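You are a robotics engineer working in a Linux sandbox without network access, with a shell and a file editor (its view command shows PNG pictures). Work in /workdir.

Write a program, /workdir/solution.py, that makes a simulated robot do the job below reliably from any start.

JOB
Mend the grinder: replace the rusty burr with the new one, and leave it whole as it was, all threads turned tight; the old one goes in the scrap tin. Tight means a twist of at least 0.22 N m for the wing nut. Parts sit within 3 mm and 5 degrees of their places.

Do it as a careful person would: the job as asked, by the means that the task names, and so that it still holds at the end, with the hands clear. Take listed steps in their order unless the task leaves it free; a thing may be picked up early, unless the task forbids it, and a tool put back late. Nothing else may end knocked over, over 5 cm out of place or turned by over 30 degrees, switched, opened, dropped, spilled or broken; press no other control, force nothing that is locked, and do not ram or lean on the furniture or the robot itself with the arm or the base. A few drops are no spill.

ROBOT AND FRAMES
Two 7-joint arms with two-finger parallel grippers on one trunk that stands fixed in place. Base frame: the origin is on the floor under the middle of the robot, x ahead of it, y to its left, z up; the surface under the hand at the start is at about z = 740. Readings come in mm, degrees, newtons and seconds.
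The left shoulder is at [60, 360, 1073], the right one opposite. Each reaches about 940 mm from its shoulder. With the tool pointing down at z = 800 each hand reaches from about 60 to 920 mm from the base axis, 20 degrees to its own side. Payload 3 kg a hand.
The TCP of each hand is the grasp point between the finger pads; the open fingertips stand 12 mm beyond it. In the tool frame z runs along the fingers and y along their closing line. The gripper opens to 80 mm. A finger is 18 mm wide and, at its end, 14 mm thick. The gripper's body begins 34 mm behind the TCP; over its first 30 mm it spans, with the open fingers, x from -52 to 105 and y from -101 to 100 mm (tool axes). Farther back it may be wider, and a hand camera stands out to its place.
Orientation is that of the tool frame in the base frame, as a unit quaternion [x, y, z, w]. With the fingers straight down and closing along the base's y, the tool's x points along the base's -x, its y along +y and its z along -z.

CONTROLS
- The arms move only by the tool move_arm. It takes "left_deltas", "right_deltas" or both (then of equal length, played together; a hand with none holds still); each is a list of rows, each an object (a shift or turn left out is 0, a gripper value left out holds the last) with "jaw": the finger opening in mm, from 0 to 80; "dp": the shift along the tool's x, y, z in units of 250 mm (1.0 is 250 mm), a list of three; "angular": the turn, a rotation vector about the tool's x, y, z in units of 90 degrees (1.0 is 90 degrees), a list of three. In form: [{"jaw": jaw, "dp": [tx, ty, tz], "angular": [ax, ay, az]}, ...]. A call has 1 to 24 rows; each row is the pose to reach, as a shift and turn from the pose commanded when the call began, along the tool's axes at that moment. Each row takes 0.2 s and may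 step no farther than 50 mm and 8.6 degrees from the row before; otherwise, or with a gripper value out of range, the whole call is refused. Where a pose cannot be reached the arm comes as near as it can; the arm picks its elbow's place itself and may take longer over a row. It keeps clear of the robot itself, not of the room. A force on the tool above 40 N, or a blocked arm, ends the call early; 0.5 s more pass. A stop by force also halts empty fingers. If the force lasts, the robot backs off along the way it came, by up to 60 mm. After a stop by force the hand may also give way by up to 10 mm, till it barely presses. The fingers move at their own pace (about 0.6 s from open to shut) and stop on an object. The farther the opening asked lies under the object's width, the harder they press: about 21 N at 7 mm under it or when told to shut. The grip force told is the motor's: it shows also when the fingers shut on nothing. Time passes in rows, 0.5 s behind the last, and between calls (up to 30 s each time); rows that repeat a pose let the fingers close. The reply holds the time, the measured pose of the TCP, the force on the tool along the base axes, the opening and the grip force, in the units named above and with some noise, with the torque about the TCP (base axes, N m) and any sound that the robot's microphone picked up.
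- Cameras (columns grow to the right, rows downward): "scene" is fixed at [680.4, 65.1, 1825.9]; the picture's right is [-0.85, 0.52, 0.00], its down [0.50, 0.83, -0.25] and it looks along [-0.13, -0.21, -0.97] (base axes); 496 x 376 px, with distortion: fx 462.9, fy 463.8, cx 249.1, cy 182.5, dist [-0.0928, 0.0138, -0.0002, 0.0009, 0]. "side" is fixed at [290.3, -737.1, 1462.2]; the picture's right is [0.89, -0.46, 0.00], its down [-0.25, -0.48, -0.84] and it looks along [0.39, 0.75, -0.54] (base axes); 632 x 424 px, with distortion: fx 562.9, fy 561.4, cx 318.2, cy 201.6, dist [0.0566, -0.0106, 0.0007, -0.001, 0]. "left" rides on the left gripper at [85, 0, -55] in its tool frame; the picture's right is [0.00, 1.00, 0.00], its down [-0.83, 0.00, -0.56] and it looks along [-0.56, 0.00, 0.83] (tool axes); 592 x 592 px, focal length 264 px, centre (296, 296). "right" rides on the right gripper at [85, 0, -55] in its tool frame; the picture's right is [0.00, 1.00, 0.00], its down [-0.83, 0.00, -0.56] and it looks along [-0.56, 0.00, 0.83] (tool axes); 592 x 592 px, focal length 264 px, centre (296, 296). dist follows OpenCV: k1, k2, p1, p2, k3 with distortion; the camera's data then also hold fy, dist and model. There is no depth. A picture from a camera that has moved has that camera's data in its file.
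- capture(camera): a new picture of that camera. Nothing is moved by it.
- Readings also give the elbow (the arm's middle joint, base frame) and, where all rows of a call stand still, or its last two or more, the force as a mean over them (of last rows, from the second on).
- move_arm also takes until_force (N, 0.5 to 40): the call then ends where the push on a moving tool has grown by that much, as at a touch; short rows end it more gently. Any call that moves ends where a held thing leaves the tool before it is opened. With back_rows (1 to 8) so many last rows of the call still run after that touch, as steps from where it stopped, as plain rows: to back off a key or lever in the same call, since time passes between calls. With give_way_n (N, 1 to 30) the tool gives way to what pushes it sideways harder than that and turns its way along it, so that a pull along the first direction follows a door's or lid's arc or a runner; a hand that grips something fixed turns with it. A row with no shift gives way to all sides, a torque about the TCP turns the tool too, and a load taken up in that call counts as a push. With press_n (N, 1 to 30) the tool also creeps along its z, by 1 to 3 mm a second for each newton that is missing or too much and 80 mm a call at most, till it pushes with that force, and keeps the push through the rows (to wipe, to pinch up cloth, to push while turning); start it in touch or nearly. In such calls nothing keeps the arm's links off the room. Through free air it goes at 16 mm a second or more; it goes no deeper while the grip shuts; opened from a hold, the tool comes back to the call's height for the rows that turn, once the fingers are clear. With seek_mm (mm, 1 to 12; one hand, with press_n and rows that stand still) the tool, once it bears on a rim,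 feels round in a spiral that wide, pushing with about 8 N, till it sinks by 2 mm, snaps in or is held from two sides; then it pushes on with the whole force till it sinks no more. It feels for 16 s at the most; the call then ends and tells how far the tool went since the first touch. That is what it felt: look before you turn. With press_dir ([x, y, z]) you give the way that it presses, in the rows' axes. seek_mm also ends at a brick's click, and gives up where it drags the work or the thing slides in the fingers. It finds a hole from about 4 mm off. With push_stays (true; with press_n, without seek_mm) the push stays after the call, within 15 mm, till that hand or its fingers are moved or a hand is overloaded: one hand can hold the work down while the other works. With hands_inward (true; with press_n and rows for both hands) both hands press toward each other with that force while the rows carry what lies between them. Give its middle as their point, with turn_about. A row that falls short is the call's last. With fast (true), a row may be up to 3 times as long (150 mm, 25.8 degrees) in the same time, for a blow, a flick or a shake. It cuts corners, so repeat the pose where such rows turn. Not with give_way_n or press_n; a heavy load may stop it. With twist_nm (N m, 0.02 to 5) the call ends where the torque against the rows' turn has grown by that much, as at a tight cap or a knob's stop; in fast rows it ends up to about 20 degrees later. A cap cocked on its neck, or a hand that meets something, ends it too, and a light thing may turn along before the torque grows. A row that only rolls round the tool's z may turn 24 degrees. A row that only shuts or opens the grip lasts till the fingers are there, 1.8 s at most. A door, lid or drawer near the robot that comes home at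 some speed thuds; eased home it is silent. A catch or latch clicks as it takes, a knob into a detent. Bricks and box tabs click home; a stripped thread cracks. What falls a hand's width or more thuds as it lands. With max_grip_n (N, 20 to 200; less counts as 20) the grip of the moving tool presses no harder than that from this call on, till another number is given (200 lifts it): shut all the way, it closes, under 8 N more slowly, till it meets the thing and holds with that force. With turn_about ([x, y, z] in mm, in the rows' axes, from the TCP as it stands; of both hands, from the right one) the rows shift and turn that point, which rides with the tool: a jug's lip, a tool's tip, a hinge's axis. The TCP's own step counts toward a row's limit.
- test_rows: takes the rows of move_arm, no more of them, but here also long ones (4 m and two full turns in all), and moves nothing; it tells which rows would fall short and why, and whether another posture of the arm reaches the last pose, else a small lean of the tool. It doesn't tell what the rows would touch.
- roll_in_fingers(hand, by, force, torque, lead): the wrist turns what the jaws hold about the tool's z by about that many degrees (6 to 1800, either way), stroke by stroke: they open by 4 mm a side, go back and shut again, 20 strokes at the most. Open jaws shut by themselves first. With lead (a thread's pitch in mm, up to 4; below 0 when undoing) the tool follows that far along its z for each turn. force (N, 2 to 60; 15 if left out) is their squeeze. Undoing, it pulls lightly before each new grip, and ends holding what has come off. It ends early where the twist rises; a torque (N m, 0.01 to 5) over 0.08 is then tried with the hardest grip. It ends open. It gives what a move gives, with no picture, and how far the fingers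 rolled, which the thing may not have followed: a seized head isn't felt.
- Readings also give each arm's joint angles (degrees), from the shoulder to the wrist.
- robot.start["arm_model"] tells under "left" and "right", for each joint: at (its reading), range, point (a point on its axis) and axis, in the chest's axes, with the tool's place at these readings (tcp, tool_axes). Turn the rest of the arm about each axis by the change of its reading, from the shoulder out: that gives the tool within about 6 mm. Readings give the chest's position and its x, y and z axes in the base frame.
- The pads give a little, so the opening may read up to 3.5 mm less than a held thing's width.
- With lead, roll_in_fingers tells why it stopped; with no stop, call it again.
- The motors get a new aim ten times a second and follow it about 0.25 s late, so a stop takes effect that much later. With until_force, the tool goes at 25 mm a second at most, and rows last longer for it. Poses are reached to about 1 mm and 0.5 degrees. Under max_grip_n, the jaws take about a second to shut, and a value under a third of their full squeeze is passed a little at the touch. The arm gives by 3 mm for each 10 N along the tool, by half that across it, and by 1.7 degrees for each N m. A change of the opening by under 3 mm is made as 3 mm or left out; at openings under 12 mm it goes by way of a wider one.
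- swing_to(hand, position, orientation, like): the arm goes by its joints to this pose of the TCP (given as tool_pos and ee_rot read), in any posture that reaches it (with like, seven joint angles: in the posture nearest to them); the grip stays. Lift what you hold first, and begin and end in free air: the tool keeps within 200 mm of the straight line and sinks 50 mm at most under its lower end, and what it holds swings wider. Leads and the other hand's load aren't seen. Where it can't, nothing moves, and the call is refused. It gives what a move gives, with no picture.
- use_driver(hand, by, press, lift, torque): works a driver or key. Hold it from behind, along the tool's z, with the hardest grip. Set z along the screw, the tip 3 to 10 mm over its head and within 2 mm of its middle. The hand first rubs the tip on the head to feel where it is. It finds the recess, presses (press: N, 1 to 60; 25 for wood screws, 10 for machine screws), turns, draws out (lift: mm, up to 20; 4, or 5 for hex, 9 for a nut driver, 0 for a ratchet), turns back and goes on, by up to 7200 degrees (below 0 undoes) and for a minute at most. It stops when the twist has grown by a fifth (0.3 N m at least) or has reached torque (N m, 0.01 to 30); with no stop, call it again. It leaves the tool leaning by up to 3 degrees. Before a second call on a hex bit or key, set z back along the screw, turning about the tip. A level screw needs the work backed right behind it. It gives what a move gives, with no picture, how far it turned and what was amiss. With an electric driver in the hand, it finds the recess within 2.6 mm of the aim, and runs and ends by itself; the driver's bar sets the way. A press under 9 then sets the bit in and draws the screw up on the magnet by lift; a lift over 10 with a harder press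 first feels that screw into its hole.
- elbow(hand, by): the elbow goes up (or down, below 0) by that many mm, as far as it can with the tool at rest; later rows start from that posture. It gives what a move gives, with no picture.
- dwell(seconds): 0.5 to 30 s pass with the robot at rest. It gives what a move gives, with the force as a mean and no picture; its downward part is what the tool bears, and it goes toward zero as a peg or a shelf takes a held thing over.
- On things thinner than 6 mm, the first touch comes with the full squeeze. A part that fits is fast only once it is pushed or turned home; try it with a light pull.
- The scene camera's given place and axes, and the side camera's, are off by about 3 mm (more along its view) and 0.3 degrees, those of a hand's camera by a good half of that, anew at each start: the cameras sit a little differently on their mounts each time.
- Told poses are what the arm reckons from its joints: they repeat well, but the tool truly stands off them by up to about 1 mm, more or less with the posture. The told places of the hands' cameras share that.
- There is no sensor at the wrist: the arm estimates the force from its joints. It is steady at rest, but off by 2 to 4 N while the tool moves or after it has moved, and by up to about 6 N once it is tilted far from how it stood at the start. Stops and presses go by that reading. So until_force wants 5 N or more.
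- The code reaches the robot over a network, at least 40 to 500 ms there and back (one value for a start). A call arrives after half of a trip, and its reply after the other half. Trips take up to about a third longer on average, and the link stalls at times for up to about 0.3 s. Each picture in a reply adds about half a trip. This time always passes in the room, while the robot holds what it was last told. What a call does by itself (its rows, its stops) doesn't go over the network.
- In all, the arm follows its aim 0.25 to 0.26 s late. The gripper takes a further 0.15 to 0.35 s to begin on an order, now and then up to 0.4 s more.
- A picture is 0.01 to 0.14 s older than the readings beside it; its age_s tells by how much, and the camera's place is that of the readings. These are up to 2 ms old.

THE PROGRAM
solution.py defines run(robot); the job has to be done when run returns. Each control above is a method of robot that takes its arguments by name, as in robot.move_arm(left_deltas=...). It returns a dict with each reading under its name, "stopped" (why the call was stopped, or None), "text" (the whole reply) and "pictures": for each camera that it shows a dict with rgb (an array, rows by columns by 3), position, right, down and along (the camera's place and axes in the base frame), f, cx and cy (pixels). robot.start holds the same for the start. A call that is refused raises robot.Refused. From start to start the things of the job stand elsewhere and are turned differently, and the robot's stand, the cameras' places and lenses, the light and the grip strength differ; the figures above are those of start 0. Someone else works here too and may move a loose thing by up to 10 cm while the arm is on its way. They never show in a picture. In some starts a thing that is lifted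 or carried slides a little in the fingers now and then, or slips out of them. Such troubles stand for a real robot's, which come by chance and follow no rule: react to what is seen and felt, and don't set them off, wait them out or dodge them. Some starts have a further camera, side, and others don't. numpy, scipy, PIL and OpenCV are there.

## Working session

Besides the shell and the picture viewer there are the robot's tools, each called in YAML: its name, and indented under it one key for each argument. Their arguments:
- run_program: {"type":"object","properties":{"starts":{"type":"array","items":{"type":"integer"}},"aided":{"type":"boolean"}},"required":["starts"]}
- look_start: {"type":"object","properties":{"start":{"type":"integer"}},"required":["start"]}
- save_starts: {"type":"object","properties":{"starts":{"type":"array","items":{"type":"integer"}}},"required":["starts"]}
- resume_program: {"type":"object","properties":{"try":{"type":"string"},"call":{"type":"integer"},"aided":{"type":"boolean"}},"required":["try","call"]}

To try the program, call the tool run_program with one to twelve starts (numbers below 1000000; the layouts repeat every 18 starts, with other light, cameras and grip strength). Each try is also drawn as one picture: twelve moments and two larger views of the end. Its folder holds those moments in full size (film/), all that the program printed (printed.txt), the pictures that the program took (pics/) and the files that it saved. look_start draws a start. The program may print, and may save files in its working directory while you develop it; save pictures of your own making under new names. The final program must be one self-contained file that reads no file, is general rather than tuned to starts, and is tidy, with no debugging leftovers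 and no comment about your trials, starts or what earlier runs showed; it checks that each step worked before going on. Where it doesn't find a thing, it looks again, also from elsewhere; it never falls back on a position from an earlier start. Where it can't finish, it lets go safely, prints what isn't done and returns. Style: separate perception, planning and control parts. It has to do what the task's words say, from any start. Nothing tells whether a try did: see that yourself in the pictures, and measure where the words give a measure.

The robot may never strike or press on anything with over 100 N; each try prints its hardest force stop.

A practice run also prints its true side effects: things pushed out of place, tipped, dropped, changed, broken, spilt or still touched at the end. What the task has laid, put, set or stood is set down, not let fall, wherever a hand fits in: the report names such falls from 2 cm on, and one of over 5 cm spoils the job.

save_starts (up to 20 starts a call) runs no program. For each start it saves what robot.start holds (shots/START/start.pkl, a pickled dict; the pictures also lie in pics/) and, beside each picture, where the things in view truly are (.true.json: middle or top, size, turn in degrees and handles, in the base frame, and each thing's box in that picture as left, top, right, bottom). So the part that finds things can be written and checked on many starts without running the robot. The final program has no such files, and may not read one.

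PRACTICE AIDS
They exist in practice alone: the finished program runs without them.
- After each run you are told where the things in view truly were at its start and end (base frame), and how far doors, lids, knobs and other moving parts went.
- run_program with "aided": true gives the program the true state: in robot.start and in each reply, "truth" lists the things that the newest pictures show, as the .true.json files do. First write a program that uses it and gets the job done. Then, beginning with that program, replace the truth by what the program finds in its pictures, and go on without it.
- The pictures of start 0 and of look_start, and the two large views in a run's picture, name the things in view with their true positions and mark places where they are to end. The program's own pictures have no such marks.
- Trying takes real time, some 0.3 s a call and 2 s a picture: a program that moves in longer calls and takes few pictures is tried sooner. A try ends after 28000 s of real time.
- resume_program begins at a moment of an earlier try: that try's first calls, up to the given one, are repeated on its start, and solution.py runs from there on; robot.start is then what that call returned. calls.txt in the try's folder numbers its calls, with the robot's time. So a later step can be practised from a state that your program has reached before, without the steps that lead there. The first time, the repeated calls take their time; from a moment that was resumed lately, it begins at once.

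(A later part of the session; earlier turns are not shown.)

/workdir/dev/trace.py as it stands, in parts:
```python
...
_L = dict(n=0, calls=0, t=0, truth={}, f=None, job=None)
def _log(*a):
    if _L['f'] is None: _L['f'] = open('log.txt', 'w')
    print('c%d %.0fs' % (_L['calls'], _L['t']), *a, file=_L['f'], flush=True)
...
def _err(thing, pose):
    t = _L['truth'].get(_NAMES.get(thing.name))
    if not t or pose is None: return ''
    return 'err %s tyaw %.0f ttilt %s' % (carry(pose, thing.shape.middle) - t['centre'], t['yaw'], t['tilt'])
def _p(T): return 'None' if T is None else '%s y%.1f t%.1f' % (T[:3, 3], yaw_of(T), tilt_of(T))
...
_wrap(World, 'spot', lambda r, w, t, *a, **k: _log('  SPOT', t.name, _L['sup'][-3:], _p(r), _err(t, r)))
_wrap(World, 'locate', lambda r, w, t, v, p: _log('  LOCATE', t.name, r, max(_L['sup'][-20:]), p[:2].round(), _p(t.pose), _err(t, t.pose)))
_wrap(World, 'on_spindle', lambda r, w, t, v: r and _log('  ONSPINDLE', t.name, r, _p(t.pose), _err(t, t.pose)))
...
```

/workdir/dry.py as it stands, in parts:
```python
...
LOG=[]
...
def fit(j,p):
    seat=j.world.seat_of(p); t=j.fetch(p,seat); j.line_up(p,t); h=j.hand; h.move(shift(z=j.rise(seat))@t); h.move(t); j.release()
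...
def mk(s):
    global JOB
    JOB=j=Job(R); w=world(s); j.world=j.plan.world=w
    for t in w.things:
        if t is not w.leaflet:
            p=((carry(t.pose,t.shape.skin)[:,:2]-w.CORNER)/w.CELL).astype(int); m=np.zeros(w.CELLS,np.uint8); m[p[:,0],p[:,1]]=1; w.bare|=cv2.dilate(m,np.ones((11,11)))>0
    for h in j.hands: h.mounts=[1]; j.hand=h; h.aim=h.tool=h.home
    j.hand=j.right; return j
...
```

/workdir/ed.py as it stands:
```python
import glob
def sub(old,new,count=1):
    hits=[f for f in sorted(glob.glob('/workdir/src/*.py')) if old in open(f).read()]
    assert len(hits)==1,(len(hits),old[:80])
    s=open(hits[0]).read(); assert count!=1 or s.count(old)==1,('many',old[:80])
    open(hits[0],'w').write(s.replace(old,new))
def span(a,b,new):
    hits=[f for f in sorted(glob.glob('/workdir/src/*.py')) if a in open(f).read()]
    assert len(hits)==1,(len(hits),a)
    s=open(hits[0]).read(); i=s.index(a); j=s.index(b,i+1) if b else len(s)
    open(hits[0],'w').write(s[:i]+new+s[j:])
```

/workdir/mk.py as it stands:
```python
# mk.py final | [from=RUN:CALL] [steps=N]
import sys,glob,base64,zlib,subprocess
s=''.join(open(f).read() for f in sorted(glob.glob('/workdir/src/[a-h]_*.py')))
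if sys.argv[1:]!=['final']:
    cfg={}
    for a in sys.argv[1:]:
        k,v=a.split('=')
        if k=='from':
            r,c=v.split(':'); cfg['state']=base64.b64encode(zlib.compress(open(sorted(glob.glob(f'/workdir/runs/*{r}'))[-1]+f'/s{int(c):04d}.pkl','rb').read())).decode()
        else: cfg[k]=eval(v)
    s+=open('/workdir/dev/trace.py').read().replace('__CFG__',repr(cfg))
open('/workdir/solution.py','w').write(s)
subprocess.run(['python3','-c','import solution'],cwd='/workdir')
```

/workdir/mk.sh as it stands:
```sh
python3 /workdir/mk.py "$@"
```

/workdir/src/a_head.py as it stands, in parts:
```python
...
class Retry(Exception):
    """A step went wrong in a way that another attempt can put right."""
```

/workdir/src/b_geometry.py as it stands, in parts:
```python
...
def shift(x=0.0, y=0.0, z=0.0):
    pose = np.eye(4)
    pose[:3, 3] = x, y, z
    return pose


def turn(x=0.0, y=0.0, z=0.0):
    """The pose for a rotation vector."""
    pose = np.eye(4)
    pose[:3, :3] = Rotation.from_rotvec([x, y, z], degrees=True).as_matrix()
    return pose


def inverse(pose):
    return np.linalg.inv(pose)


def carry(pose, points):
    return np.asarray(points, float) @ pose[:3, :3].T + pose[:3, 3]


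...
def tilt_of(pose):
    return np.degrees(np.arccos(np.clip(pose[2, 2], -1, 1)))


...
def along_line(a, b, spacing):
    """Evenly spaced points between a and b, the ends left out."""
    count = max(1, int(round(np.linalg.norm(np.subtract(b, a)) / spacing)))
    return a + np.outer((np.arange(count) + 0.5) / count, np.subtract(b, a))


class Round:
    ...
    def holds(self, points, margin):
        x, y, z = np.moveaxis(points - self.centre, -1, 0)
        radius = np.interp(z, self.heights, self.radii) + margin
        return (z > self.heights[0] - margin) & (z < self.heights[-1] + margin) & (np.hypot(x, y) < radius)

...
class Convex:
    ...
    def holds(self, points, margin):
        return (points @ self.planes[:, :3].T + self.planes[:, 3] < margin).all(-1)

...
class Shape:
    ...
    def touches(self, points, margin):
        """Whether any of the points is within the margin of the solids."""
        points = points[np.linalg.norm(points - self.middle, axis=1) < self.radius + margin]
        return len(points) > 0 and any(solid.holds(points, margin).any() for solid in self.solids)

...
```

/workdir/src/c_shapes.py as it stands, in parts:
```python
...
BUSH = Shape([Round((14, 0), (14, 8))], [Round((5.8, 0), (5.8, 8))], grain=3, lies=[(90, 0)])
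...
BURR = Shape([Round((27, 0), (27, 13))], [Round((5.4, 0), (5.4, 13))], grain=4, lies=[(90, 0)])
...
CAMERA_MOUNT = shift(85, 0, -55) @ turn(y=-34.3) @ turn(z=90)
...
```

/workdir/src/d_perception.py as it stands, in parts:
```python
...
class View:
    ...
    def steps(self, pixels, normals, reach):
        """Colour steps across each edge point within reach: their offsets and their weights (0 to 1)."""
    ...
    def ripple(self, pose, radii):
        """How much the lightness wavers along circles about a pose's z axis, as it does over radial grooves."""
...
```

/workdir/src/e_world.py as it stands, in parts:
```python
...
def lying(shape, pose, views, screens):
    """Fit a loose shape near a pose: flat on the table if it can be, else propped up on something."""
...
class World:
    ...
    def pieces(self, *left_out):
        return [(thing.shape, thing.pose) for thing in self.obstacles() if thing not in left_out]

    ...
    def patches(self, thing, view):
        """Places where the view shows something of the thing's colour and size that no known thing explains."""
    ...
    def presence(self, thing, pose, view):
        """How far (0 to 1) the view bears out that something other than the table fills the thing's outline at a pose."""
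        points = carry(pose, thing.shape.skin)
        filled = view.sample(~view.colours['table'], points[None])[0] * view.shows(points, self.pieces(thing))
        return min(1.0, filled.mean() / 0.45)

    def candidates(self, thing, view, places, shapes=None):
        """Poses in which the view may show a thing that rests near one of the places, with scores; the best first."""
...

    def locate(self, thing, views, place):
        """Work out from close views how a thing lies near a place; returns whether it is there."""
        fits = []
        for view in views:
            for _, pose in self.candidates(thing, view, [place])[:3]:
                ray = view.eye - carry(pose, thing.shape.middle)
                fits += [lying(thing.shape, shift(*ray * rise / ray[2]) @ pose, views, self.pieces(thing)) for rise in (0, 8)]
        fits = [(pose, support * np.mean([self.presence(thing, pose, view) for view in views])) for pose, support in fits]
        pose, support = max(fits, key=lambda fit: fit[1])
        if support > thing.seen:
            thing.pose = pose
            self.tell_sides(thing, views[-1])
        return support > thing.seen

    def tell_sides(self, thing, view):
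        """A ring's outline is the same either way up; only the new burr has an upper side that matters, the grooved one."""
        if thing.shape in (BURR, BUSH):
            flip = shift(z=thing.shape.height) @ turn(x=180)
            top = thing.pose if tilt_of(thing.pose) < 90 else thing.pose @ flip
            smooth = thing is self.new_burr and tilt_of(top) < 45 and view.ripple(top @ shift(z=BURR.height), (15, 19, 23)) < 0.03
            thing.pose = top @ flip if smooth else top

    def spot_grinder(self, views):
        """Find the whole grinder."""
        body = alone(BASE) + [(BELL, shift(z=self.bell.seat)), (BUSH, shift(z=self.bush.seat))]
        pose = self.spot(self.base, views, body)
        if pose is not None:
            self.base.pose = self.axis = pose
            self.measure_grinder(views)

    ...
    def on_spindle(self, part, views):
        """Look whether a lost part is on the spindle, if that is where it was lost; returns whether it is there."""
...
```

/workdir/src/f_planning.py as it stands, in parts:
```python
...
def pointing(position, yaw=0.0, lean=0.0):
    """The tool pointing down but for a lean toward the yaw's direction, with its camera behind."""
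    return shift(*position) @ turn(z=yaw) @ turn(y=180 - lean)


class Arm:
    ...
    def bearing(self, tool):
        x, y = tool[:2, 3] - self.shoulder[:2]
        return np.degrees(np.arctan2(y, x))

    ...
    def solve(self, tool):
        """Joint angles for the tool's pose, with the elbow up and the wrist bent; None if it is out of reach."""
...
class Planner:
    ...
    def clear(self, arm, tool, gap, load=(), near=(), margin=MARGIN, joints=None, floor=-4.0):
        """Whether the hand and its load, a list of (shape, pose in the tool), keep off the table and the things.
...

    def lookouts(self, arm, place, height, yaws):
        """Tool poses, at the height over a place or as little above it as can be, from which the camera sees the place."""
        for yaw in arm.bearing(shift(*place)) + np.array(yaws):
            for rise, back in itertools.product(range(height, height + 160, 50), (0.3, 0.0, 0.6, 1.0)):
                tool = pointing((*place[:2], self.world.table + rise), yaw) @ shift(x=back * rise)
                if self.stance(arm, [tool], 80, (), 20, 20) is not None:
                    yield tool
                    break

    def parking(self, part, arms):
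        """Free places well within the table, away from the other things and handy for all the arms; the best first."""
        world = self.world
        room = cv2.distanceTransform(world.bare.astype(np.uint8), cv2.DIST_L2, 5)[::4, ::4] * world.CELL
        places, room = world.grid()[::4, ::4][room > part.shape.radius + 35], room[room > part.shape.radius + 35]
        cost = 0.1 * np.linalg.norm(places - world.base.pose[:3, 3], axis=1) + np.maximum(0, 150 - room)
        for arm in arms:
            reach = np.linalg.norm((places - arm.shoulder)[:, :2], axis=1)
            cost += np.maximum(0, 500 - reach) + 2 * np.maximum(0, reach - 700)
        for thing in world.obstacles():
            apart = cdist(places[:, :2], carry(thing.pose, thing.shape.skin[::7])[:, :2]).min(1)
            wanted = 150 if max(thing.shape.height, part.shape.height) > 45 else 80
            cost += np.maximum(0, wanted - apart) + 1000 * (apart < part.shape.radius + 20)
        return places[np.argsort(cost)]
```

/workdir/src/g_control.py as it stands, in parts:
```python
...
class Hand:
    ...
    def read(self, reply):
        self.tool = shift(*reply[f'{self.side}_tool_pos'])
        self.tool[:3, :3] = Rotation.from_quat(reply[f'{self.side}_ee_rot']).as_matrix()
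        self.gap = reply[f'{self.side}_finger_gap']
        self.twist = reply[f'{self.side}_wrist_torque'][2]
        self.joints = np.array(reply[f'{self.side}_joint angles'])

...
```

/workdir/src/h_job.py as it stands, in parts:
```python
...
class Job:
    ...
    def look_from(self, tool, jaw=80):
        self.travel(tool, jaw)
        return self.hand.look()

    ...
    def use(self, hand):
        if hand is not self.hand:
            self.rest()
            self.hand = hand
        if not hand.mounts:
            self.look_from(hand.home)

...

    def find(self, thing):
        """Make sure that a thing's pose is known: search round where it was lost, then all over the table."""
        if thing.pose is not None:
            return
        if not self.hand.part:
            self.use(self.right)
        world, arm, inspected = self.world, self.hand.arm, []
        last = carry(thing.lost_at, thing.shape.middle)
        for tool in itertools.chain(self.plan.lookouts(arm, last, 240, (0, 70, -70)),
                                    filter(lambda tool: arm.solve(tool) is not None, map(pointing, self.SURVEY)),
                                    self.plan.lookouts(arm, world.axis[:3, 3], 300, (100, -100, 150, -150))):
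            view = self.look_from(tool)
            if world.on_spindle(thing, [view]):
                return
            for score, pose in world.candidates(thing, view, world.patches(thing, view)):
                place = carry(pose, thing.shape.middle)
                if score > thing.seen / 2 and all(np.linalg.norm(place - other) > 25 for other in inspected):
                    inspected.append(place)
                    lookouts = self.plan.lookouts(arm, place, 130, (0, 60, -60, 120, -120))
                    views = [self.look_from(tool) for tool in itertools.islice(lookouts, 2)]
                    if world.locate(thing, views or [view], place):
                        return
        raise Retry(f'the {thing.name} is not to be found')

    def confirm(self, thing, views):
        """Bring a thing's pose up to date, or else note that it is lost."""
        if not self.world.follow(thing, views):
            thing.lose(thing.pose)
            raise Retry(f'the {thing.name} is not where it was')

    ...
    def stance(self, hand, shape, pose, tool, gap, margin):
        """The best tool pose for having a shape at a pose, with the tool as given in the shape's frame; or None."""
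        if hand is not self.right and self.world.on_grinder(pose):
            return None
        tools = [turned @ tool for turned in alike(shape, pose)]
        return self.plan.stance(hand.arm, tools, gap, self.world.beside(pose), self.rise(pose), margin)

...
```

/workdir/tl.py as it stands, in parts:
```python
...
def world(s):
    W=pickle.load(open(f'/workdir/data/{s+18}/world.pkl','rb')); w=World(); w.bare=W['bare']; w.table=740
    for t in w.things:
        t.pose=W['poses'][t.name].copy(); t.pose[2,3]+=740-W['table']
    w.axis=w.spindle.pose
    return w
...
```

```bash
cd /workdir && python3 - <<'E'
from ed import *
span("    def locate(self","    def tell_sides",'''    def leads(self, thing, view):
        """The places where the view may show a lost thing, the likeliest first; it is unlikely to have gone far."""
        rated = [(score * np.exp(-np.linalg.norm((pose - thing.lost_at)[:2, 3]) / 800), carry(pose, thing.shape.middle))
                 for score, pose in self.candidates(thing, view, self.patches(thing, view))]
        return [place for score, place in sorted(rated, key=lambda lead: -lead[0]) if score > thing.seen / 2]

    def locate(self, thing, views, place):
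        """Work out from close views how a thing lies near a place; returns its pose and the support for that."""
        fits = []
        for view in views:
            for _, pose in self.candidates(thing, view, [place])[:3]:
                ray = view.eye - carry(pose, thing.shape.middle)
                starts = [shift(*ray * rise / ray[2]) @ pose for rise in (0, 8)]
                fits += [lying(thing.shape, start, views, self.pieces(thing)) for start in starts]
        fits = [(pose, support * np.mean([self.presence(thing, pose, view) for view in views])) for pose, support in fits]
        pose, support = max(fits, key=lambda fit: fit[1])
        return self.right_side_up(thing, pose, views[-1]), support

''')
span("    def tell_sides(self","    def spot_grinder",'''    def right_side_up(self, thing, pose, view):
        """A ring's outline is the same either way up; only the new burr has an upper side that matters, the grooved one."""
        if thing.shape not in (BURR, BUSH):
            return pose
        flip = shift(z=thing.shape.height) @ turn(x=180)
        top = pose if tilt_of(pose) < 90 else pose @ flip
        smooth = thing is self.new_burr and tilt_of(top) < 45 and view.ripple(top @ shift(z=BURR.height), (15, 19, 23)) < 0.03
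        return top @ flip if smooth else top

''')
span("    def find(self, thing):","    def confirm(",'''    def search_views(self, thing):
        """Views round where a thing was lost, then all over the table, then round the grinder."""
        arm, last = self.hand.arm, carry(thing.lost_at, thing.shape.middle)
        yield from map(self.look_from, self.plan.lookouts(arm, last, 240, (0, 70, -70)))
        yield from (self.look_from(tool) for tool in map(pointing, self.SURVEY) if arm.solve(tool) is not None)
        yield from map(self.look_from, self.plan.lookouts(arm, self.world.axis[:3, 3], 300, (100, -100, 150, -150)))

    def find(self, thing):
        """Make sure that a thing's pose is known. A clear sighting ends the search; else the best one counts."""
        if thing.pose is not None:
            return
        if not self.hand.part:
            self.use(self.right)
        inspected, best = [], (None, thing.seen)
        for view in self.search_views(thing):
            if self.world.on_spindle(thing, [view]):
                return
            leads = (place for place in self.world.leads(thing, view)
                     if all(np.linalg.norm(place - other) > 25 for other in inspected))
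            for place in itertools.islice(leads, 2):
                inspected.append(place)
                lookouts = self.plan.lookouts(self.hand.arm, place, 130, (0, 60, -60, 120, -120, 180))
                views = [self.look_from(tool) for tool in itertools.islice(lookouts, 2)]
                best = max(best, self.world.locate(thing, views or [view], place), key=lambda fit: fit[1])
                if best[1] > thing.seen + 0.15:
                    thing.pose = best[0]
                    return
        thing.pose = best[0]
        if thing.pose is None:
            raise Retry(f'the {thing.name} is not to be found')

''')
span("    def lookouts(self","    def parking",'''    def lookouts(self, arm, place, height, yaws):
        """Tool poses, at the height over a place or as little above it as can be, from which the camera sees the place."""
        for yaw in arm.bearing(shift(*place)) + np.array(yaws):
            for rise, back in itertools.product(range(height, height + 160, 50), (0.3, 0.0, 0.6, 1.0)):
                tool = pointing((*place[:2], self.world.table + rise), yaw) @ shift(x=back * rise)
                sight = along_line(place, (tool @ CAMERA_MOUNT)[:3, 3], 4)[8:]
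                hidden = any(shape.holds(carry(inverse(pose), sight)).any() for shape, pose in self.world.pieces())
                if not hidden and self.stance(arm, [tool], 80, (), 20, 20) is not None:
                    yield tool
                    break

''')
s=open('dev/trace.py').read()
s=s.replace("_log('  LOCATE', t.name, r, max(_L['sup'][-20:]), p[:2].round(), _p(t.pose), _err(t, t.pose))","_log('  LOCATE', t.name, '%.2f' % r[1], p[:2].round(), _p(r[0]), _err(t, r[0]))")
open('dev/trace.py','w').write(s)
E
cat dry.py
```

```text
# kinematic dry run of the planning, no perception
from tl import *
import time,traceback
ST=pickle.load(open('shots/0/start.pkl','rb'))
class R:
    start=ST; Refused=KeyError
LOG=[]
def play(h,poses,jaw=None,**k):
    w=JOB.world
    for p in poses[::3]+poses[-1:]:
        if h.arm.solve(p) is None: LOG.append(f'noIK {p[:3,3].round()} y{h.arm.yaw(p):.0f} l{180-tilt_of(p):.0f}'); break
    h.aim=h.tool=poses[-1]
    if jaw is not None: h.gap=jaw
    return True
def feel(h,d,force=6):
    if d<-15.9 and d>-16.1: d=-10
    h.aim=h.tool=shift(z=d)@h.aim; return 0
Hand.play=play; Hand.feel=feel; Hand.look=lambda h:None
World.follow=lambda *a:True; World.sight_spindle=lambda *a:None; Job.check_hold=lambda *a:True
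def shut(j,g): j.hand.gap=g.width-1
Job.shut=shut; Job.unscrew=lambda j:j.hand.feel(12)
_take=Job.take
def take(j,p,c=None):
    _take(j,p,c); h=j.hand; LOG.append(f"{p.name[:5]}:{h.side[0]}{180-tilt_of(h.tool):.0f}")
Job.take=take
_lay=Job.lay
def lay(j,t,s=None):
    p=j.hand.part; _lay(j,t,s); LOG.append(f"->{s.name[:4] if s else '%.0f,%.0f'%tuple(p.pose[:2,3])}"+(f' t{tilt_of(t@j.hand.held):.0f}>{tilt_of(p.pose):.0f}' if tilt_of(t@j.hand.held)>2 else ''))
Job.lay=lay
def fit(j,p):
    seat=j.world.seat_of(p); t=j.fetch(p,seat); j.line_up(p,t); h=j.hand; h.move(shift(z=j.rise(seat))@t); h.move(t); j.release()
Job.fit=fit
def mk(s):
    global JOB
    JOB=j=Job(R); w=world(s); j.world=j.plan.world=w
    for t in w.things:
        if t is not w.leaflet:
            p=((carry(t.pose,t.shape.skin)[:,:2]-w.CORNER)/w.CELL).astype(int); m=np.zeros(w.CELLS,np.uint8); m[p[:,0],p[:,1]]=1; w.bare|=cv2.dilate(m,np.ones((11,11)))>0
    for h in j.hands: h.mounts=[1]; j.hand=h; h.aim=h.tool=h.home
    j.hand=j.right; return j
if __name__=='__main__':
  for s in map(int,sys.argv[1:]):
    j=mk(s); LOG.clear(); t=time.time()
    try:
        for name,step in j.steps()[2:-2]: step()
    except (Failed,Retry) as e: LOG.append(f'FAIL {name}: {e}')
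    print(s,' '.join(LOG),'%.0fs'%(time.time()-t),flush=True)
```

```bash
cd /workdir && cat > mc.py <<'E'
# planning-only test: a part lies at a random place and in a random way near the grinder; can its step be planned?
import dry
from dry import *
def scatter(w,part,rng,spread=150):
    while True:
        rest=part.shape.rests[rng.integers(len(part.shape.rests))]
        if part.shape in (BURR,BUSH) and rng.random()<0.8: rest=part.shape.rests[0]
        a=rng.uniform(0,2*np.pi); r=rng.uniform(40,spread); P=w.axis[:3,3]+[r*np.cos(a),r*np.sin(a),0]
        pose=turn(z=rng.uniform(0,360))@rest; pose=shift(*(P-carry(pose,part.shape.middle))[:2],w.table)@pose
        pts=carry(pose,part.shape.skin)
        if not any(sh.touches(carry(inverse(po),pts),0.5) for sh,po in w.pieces(part)): return pose
def stage(s,k):
    j=mk(s)
    for name,step in j.steps()[2:k]: step()
    return j
if __name__=='__main__':
  import copy
  rng=np.random.default_rng(int(sys.argv[1]))
  for s in map(int,sys.argv[2:]):
    j=mk(s); w=j.world
    parts=[w.nut,w.bush,w.crank,w.bell,w.runner,w.old_burr,w.new_burr,w.runner,w.bell,w.crank,w.bush]
    for (name,step),part in zip(j.steps()[2:-2],parts):
        saved={t:t.pose for t in w.things}; hs=[(h.aim,h.gap) for h in j.hands]; hand=j.hand
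        part.pose=P=scatter(w,part,rng); LOG.clear(); t=time.time()
        try: step(); res='ok'
        except (Failed,Retry) as e: res=f'FAIL {e}'
        print(s,name,'t%.0f'%tilt_of(P),(carry(P,part.shape.middle)-w.axis[:3,3])[:2].round(),res,' '.join(LOG)[:150],'%.0fs'%(time.time()-t),flush=True)
        if res!='ok': pickle.dump((s,name,part.name,{t.name:(P if t is part else saved[t]) for t in w.things}),open(f'mcf/{s}_{sys.argv[1]}_{name.replace(" ","_")}.pkl','wb'))
        for t in w.things: t.pose=saved[t]
        for h,(a,g) in zip(j.hands,hs): h.aim=h.tool=a; h.gap=g; h.part=None
        j.hand=hand; step()
E
mkdir -p mcf; (timeout 560 python3 mc.py 1 0 2 4 > o1.txt 2>&1 &  timeout 560 python3 mc.py 1 7 10 13 > o2.txt 2>&1; wait); cat o1.txt o2.txt
```

```text
0 take off the wing nut t90 [-74. -18.] FAIL no hand can get at the wing nut  0s
0 take off the bush t0 [-16. -98.] FAIL no hand can get at the bush  0s
0 take off the crank t84 [-90. -88.] ok crank:r5 ->678,-525 t27>0 2s
0 take off the bell t105 [  49. -104.] FAIL no hand can get at the bell  4s
0 take off the runner t0 [  83. -106.] ok runne:r0 ->510,-580 1s
0 put the rusty burr in the tin t90 [54. 75.] ok rusty:r5 ->510,-140 t48>0 rusty:r0 ->scra 4s
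0 fit the new burr t0 [ 85. -74.] ok new b:r15 ->bell new b:r56 11s
0 fit the runner t0 [-47. 106.] ok runne:r0 0s
0 fit the bell t105 [-87. -95.] ok bell:r20 1s
0 fit the crank t156 [ 50. 141.] FAIL no hand can get at the crank  4s
0 fit the bush t0 [61. 30.] FAIL no hand can get at the bush  0s
2 take off the wing nut t0 [56. 59.] ok wing :r20 ->570,60 1s
2 take off the bush t0 [-101.   29.] ok bush:r0 ->570,-340 1s
2 take off the crank t84 [48. 40.] FAIL no hand can get at the crank  0s
2 take off the bell t90 [  20. -126.] ok bell:l50 ->450,-60 2s
2 take off the runner t100 [101. -57.] ok runne:r5 ->610,-520 t43>0 2s
2 put the rusty burr in the tin t0 [-35. 120.] ok rusty:l0 ->scra 1s
2 fit the new burr t0 [ 82. -18.] ok new b:r12 ->bell new b:r56 15s
2 fit the runner t102 [86. 85.] ok runne:r5 noIK [ 729.  -89. 1008.] y69 l31 1s
2 fit the bell t105 [107. -17.] ok bell:r10 ->450,-60 t34>0 bell:r45 3s
2 fit the crank t84 [ 45. 142.] FAIL no hand can get at the crank  1s
2 fit the bush t0 [-147.    6.] ok bush:r0 0s
4 take off the wing nut t90 [ -1. -89.] FAIL no hand can get at the wing nut  0s
4 take off the bush t0 [-49. 142.] ok bush:r0 ->490,-40 1s
4 take off the crank t84 [-80.  94.] ok crank:r10 ->620,-433 t12>0 1s
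4 take off the bell t180 [ 18. 100.] ok bell:r20 ->430,94 t105>105 bell:r45 ->450,60 2s
4 take off the runner t0 [  28. -103.] ok runne:r0 ->730,-560 1s
4 put the rusty burr in the tin t0 [-30. 123.] ok rusty:r0 ->scra 1s
4 fit the new burr t0 [ 97. -23.] FAIL no hand can get at the new burr  22s
4 fit the runner t102 [-47. -91.] ok runne:r50 noIK [ 700. -185. 1021.] y-22 l41 1s
4 fit the bell t0 [-138.   44.] ok bell:r45 1s
4 fit the crank t0 [ -63. -117.] ok crank:r0 2s
4 fit the bush t0 [59. 54.] FAIL no hand can get at the bush  1s
7 take off the wing nut t90 [-33.  80.] FAIL no hand can get at the wing nut  0s
7 take off the bush t0 [121.  21.] FAIL no hand can get at the bush  0s
7 take off the crank t84 [-61. 111.] ok crank:r15 ->489,86 t7>0 2s
7 take off the bell t90 [ -9. 122.] ok bell:r15 ->470,-200 t13>0 3s
7 take off the runner t0 [ -84. -104.] ok runne:r0 ->550,-540 1s
7 put the rusty burr in the tin t90 [-96.  -6.] ok rusty:r30 ->bell rusty:l0 ->scra 6s
7 fit the new burr t0 [  49. -104.] ok new b:r0 ->bell new b:r56 5s
7 fit the runner t0 [  83. -106.] ok runne:r0 0s
7 fit the bell t90 [ -25. -130.] ok bell:r5 2s
7 fit the crank t84 [-82. -99.] ok crank:r15 ->498,-85 t7>0 crank:r0 1s
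7 fit the bush t0 [-138.   15.] ok bush:r0 0s
10 take off the wing nut t90 [  64. -122.] FAIL no hand can get at the wing nut  0s
10 take off the bush t0 [ 31. 128.] ok bush:r0 ->570,-360 1s
10 take off the crank t156 [-21. -56.] FAIL no hand can get at the crank  1s
10 take off the bell t105 [ 50. 141.] FAIL no hand can get at the bell  8s
10 take off the runner t102 [  64. -101.] FAIL no hand can get at the runner  0s
10 put the rusty burr in the tin t0 [-40.  95.] ok rusty:l0 ->scra 1s
10 fit the new burr t0 [   6. -105.] ok new b:r0 ->bell new b:r56 6s
10 fit the runner t100 [-35. -88.] FAIL no hand can get at the runner  0s
10 fit the bell t180 [ 87. 118.] ok bell:r20 ->496,160 t105>105 noIK [509. 125. 864.] y83 l53 bell:r50 2s
10 fit the crank t84 [-37. 128.] ok crank:r15 ->700,-387 t7>0 crank:r0 1s
10 fit the bush t0 [107. -17.] FAIL no hand can get at the bush  1s
13 take off the wing nut t134 [-30.  78.] FAIL no hand can get at the wing nut  0s
13 take off the bush t0 [123.  -9.] FAIL no hand can get at the bush  0s
13 take off the crank t84 [-10. 133.] ok crank:r10 ->529,46 t12>0 0s
13 take off the bell t180 [88. 15.] ok bell:r20 ->501,-142 t105>105 bell:r45 noIK [ 486. -191.  925.] y31 l14 ->490,-180 20s
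13 take off the runner t0 [-97.  82.] ok runne:r0 ->750,-400 1s
13 put the rusty burr in the tin t0 [130.  66.] FAIL no hand can get at the rusty burr  46s
13 fit the new burr t0 [-105.  -20.] ok new b:r15 ->bell new b:r56 7s
13 fit the runner t100 [-47. -91.] ok runne:r5 ->750,-400 t43>0 runne:r0 noIK [ 796.  -40. 1023.] y90 l0 1s
13 fit the bell t105 [-138.   44.] ok bell:r45 noIK [ 732.  -34. 1025.] y150 l21 1s
13 fit the crank t84 [  33. -109.] ok noIK [793. -92. 920.] y126 l28 crank:r0 ->536,39 t22>0 crank:r0 noIK [796. -40. 947.] y-90 l0 1s
13 fit the bush t0 [59. 54.] FAIL no hand can get at the bush  1s
```

```bash
cd /workdir && sh mk.sh
```

```text
(no output)
```

run_program:
  starts: [1,2,4,6,7,8]
  aided: true

```text
start 1: the program ran to its end; ended at 1278 s after 542 calls; force stops 0; side effects: none; picture: runs/020_start1/film.png
truly, at the start (base frame, mm): burr middle [673.0, -58.0, 746.0], turned -116.0 degrees; grinder runner middle [720.0, -190.0, 861.0], turned -90.0 degrees; grinder bell middle [720.0, -190.0, 841.0], turned -90.0 degrees; grinder crank middle [720.0, -223.0, 916.0], turned -90.0 degrees; brass bush middle [720.0, -190.0, 909.0], turned -90.0 degrees; wing nut middle [720.0, -190.0, 924.0], turned -90.0 degrees; scrap tin top [660.0, 109.0, 744.0], turned -93.0 degrees
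truly, at the end (base frame, mm): burr middle [720.0, -189.0, 811.0], turned -165.0 degrees; grinder runner middle [721.0, -189.0, 861.0], turned -90.0 degrees; grinder bell middle [720.0, -190.0, 841.0], turned -92.0 degrees; grinder crank middle [720.0, -222.0, 916.0], turned -91.0 degrees; brass bush middle [721.0, -190.0, 909.0], turned -88.0 degrees; wing nut middle [720.0, -190.0, 924.0], turned 1.0 degrees; rusty burr middle [660.0, 107.0, 750.0], turned -62.0 degrees; scrap tin top [660.0, 109.0, 744.0], turned -93.0 degrees; folded teal t-shirt middle [572.0, 705.0, 771.0], turned -89.0 degrees; folded teal t-shirt middle [575.0, 710.0, 750.0], turned -91.0 degrees
put the rusty burr in the tin: the rusty burr has shifted in the fingers
fit the new burr: the new burr is not where it was
Done: the new burr is fitted, the nut is tight and the rusty burr is in the tin.
withdraw: the hand was held up on its way

start 2: the program ran to its end; ended at 1534 s after 618 calls; force stops 0; side effects: none; picture: runs/020_start2/film.png
truly, at the start (base frame, mm): burr middle [587.0, -51.0, 746.0], turned 151.0 degrees; grinder runner middle [670.0, -140.0, 861.0], turned -90.0 degrees; grinder bell middle [670.0, -140.0, 841.0], turned -90.0 degrees; grinder crank middle [670.0, -173.0, 916.0], turned -90.0 degrees; brass bush middle [670.0, -140.0, 909.0], turned -90.0 degrees; wing nut middle [670.0, -140.0, 924.0], turned -90.0 degrees; scrap tin top [721.0, 159.0, 744.0], turned -110.0 degrees; scrap tin middle [721.0, 159.0, 752.0], turned -110.0 degrees
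truly, at the end (base frame, mm): burr middle [670.0, -140.0, 811.0], turned 110.0 degrees; grinder runner middle [670.0, -139.0, 861.0], turned -90.0 degrees; grinder bell middle [670.0, -140.0, 841.0], turned -87.0 degrees; grinder crank middle [670.0, -172.0, 916.0], turned -90.0 degrees; brass bush middle [671.0, -140.0, 909.0], turned -105.0 degrees; wing nut middle [670.0, -140.0, 924.0], turned 6.0 degrees; rusty burr middle [722.0, 159.0, 750.0], turned -21.0 degrees; scrap tin top [721.0, 159.0, 744.0], turned -111.0 degrees; folded teal t-shirt middle [522.0, 755.0, 771.0], turned -89.0 degrees; folded teal t-shirt middle [525.0, 760.0, 750.0], turned -91.0 degrees
take off the wing nut: the wing nut slipped out of the fingers
take off the crank: the crank slipped out of the fingers
fit the bush: the bush slipped out of the fingers
screw the wing nut tight: the wing nut slipped out of the fingers
Done: the new burr is fitted, the nut is tight and the rusty burr is in the tin.
withdraw: the hand was held up on its way

start 4: the program ran to its end; ended at 1292 s after 555 calls; force stops 0; side effects: none; picture: runs/020_start4/film.png
truly, at the start (base frame, mm): burr middle [696.0, -278.0, 746.0], turned 20.0 degrees; grinder runner middle [720.0, -90.0, 861.0], turned -90.0 degrees; grinder bell middle [720.0, -90.0, 841.0], turned -90.0 degrees; grinder crank middle [720.0, -123.0, 916.0], turned -90.0 degrees; brass bush middle [720.0, -90.0, 909.0], turned -90.0 degrees; wing nut middle [720.0, -90.0, 924.0], turned -90.0 degrees; scrap tin top [600.0, 115.0, 744.0], turned 24.0 degrees; scrap tin middle [600.0, 115.0, 752.0], turned 24.0 degrees
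truly, at the end (base frame, mm): burr middle [720.0, -90.0, 811.0], turned 11.0 degrees; grinder runner middle [720.0, -90.0, 861.0], turned -91.0 degrees; grinder bell middle [720.0, -90.0, 841.0], turned -80.0 degrees; grinder crank middle [720.0, -123.0, 916.0], turned -92.0 degrees; brass bush middle [721.0, -90.0, 909.0], turned -144.0 degrees; wing nut middle [720.0, -90.0, 924.0], turned -2.0 degrees; rusty burr middle [601.0, 114.0, 750.0], turned -37.0 degrees; scrap tin top [600.0, 115.0, 744.0], turned 24.0 degrees; folded teal t-shirt middle [572.0, 805.0, 771.0], turned -89.0 degrees; folded teal t-shirt middle [575.0, 809.0, 750.0], turned -91.0 degrees
take off the bush: the bush slipped out of the fingers
fit the new burr: the new burr slipped out of the fingers
fit the runner: the runner slipped out of the fingers
Done: the new burr is fitted, the nut is tight and the rusty burr is in the tin.

start 6: the program ran to its end; ended at 1312 s after 527 calls; force stops 0; side effects: none; picture: runs/020_start6/film.png
truly, at the start (base frame, mm): burr middle [532.0, -215.0, 746.0], turned 25.0 degrees; grinder runner middle [670.0, -190.0, 861.0], turned -90.0 degrees; grinder bell middle [670.0, -190.0, 841.0], turned -90.0 degrees; grinder crank middle [670.0, -223.0, 916.0], turned -90.0 degrees; brass bush middle [670.0, -190.0, 909.0], turned -90.0 degrees; wing nut middle [670.0, -190.0, 924.0], turned -90.0 degrees; scrap tin top [776.0, 107.0, 744.0], turned -89.0 degrees
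truly, at the end (base frame, mm): burr middle [671.0, -190.0, 811.0], turned 40.0 degrees; grinder runner middle [670.0, -189.0, 861.0], turned -91.0 degrees; grinder bell middle [671.0, -191.0, 841.0], turned -91.0 degrees; grinder crank middle [669.0, -222.0, 916.0], turned -91.0 degrees; brass bush middle [671.0, -190.0, 909.0], turned -91.0 degrees; wing nut middle [670.0, -190.0, 924.0], turned 4.0 degrees; rusty burr middle [776.0, 108.0, 750.0], turned -74.0 degrees; scrap tin top [776.0, 107.0, 744.0], turned -89.0 degrees; folded teal t-shirt middle [522.0, 705.0, 771.0], turned -89.0 degrees; folded teal t-shirt middle [525.0, 709.0, 750.0], turned -91.0 degrees
fit the runner: the fingers did not get a proper hold
Done: the new burr is fitted, the nut is tight and the rusty burr is in the tin.
withdraw: the hand was held up on its way

start 7: the program ran to its end; ended at 1106 s after 485 calls; force stops 0; side effects: none; picture: runs/020_start7/film.png
truly, at the start (base frame, mm): burr middle [567.0, -90.0, 746.0], turned 137.0 degrees; grinder runner middle [720.0, -190.0, 861.0], turned -90.0 degrees; grinder bell middle [720.0, -190.0, 841.0], turned -90.0 degrees; grinder crank middle [720.0, -223.0, 916.0], turned -90.0 degrees; brass bush middle [720.0, -190.0, 909.0], turned -90.0 degrees; wing nut middle [720.0, -190.0, 924.0], turned -90.0 degrees; scrap tin top [677.0, 141.0, 744.0], turned -94.0 degrees; scrap tin middle [677.0, 141.0, 752.0], turned -94.0 degrees
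truly, at the end (base frame, mm): burr middle [720.0, -189.0, 811.0], turned 59.0 degrees; grinder runner middle [721.0, -190.0, 861.0], turned -93.0 degrees; grinder bell middle [720.0, -190.0, 841.0], turned -94.0 degrees; grinder crank middle [719.0, -223.0, 916.0], turned -94.0 degrees; brass bush middle [721.0, -190.0, 909.0], turned -94.0 degrees; wing nut middle [720.0, -190.0, 924.0], turned 19.0 degrees; rusty burr middle [677.0, 142.0, 750.0], turned 26.0 degrees; scrap tin top [677.0, 141.0, 744.0], turned -94.0 degrees; folded teal t-shirt middle [572.0, 705.0, 771.0], turned -89.0 degrees; folded teal t-shirt middle [575.0, 709.0, 750.0], turned -91.0 degrees
Done: the new burr is fitted, the nut is tight and the rusty burr is in the tin.

start 8: the program ran to its end; ended at 1223 s after 549 calls; force stops 0; side effects: none; picture: runs/020_start8/film.png
truly, at the start (base frame, mm): burr middle [626.0, -137.0, 746.0], turned 144.0 degrees; grinder runner middle [720.0, 10.0, 861.0], turned -90.0 degrees; grinder bell middle [720.0, 10.0, 841.0], turned -90.0 degrees; grinder crank middle [720.0, -23.0, 916.0], turned -90.0 degrees; brass bush middle [720.0, 10.0, 909.0], turned -90.0 degrees; wing nut middle [720.0, 10.0, 924.0], turned -90.0 degrees; scrap tin top [661.0, 217.0, 744.0], turned -109.0 degrees
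truly, at the end (base frame, mm): burr middle [720.0, 11.0, 811.0], turned 105.0 degrees; grinder runner middle [720.0, 10.0, 861.0], turned -91.0 degrees; grinder bell middle [720.0, 9.0, 841.0], turned -91.0 degrees; grinder crank middle [720.0, -23.0, 916.0], turned -91.0 degrees; brass bush middle [721.0, 11.0, 909.0], turned -110.0 degrees; wing nut middle [720.0, 10.0, 924.0], turned 20.0 degrees; rusty burr middle [661.0, 218.0, 750.0], turned 13.0 degrees; scrap tin top [661.0, 217.0, 744.0], turned -109.0 degrees; folded teal t-shirt middle [572.0, 905.0, 771.0], turned -89.0 degrees
take off the runner: the runner slipped out of the fingers
fit the bush: the bush slipped out of the fingers
Done: the new burr is fitted, the nut is tight and the rusty burr is in the tin.
withdraw: the hand was held up on its way
```

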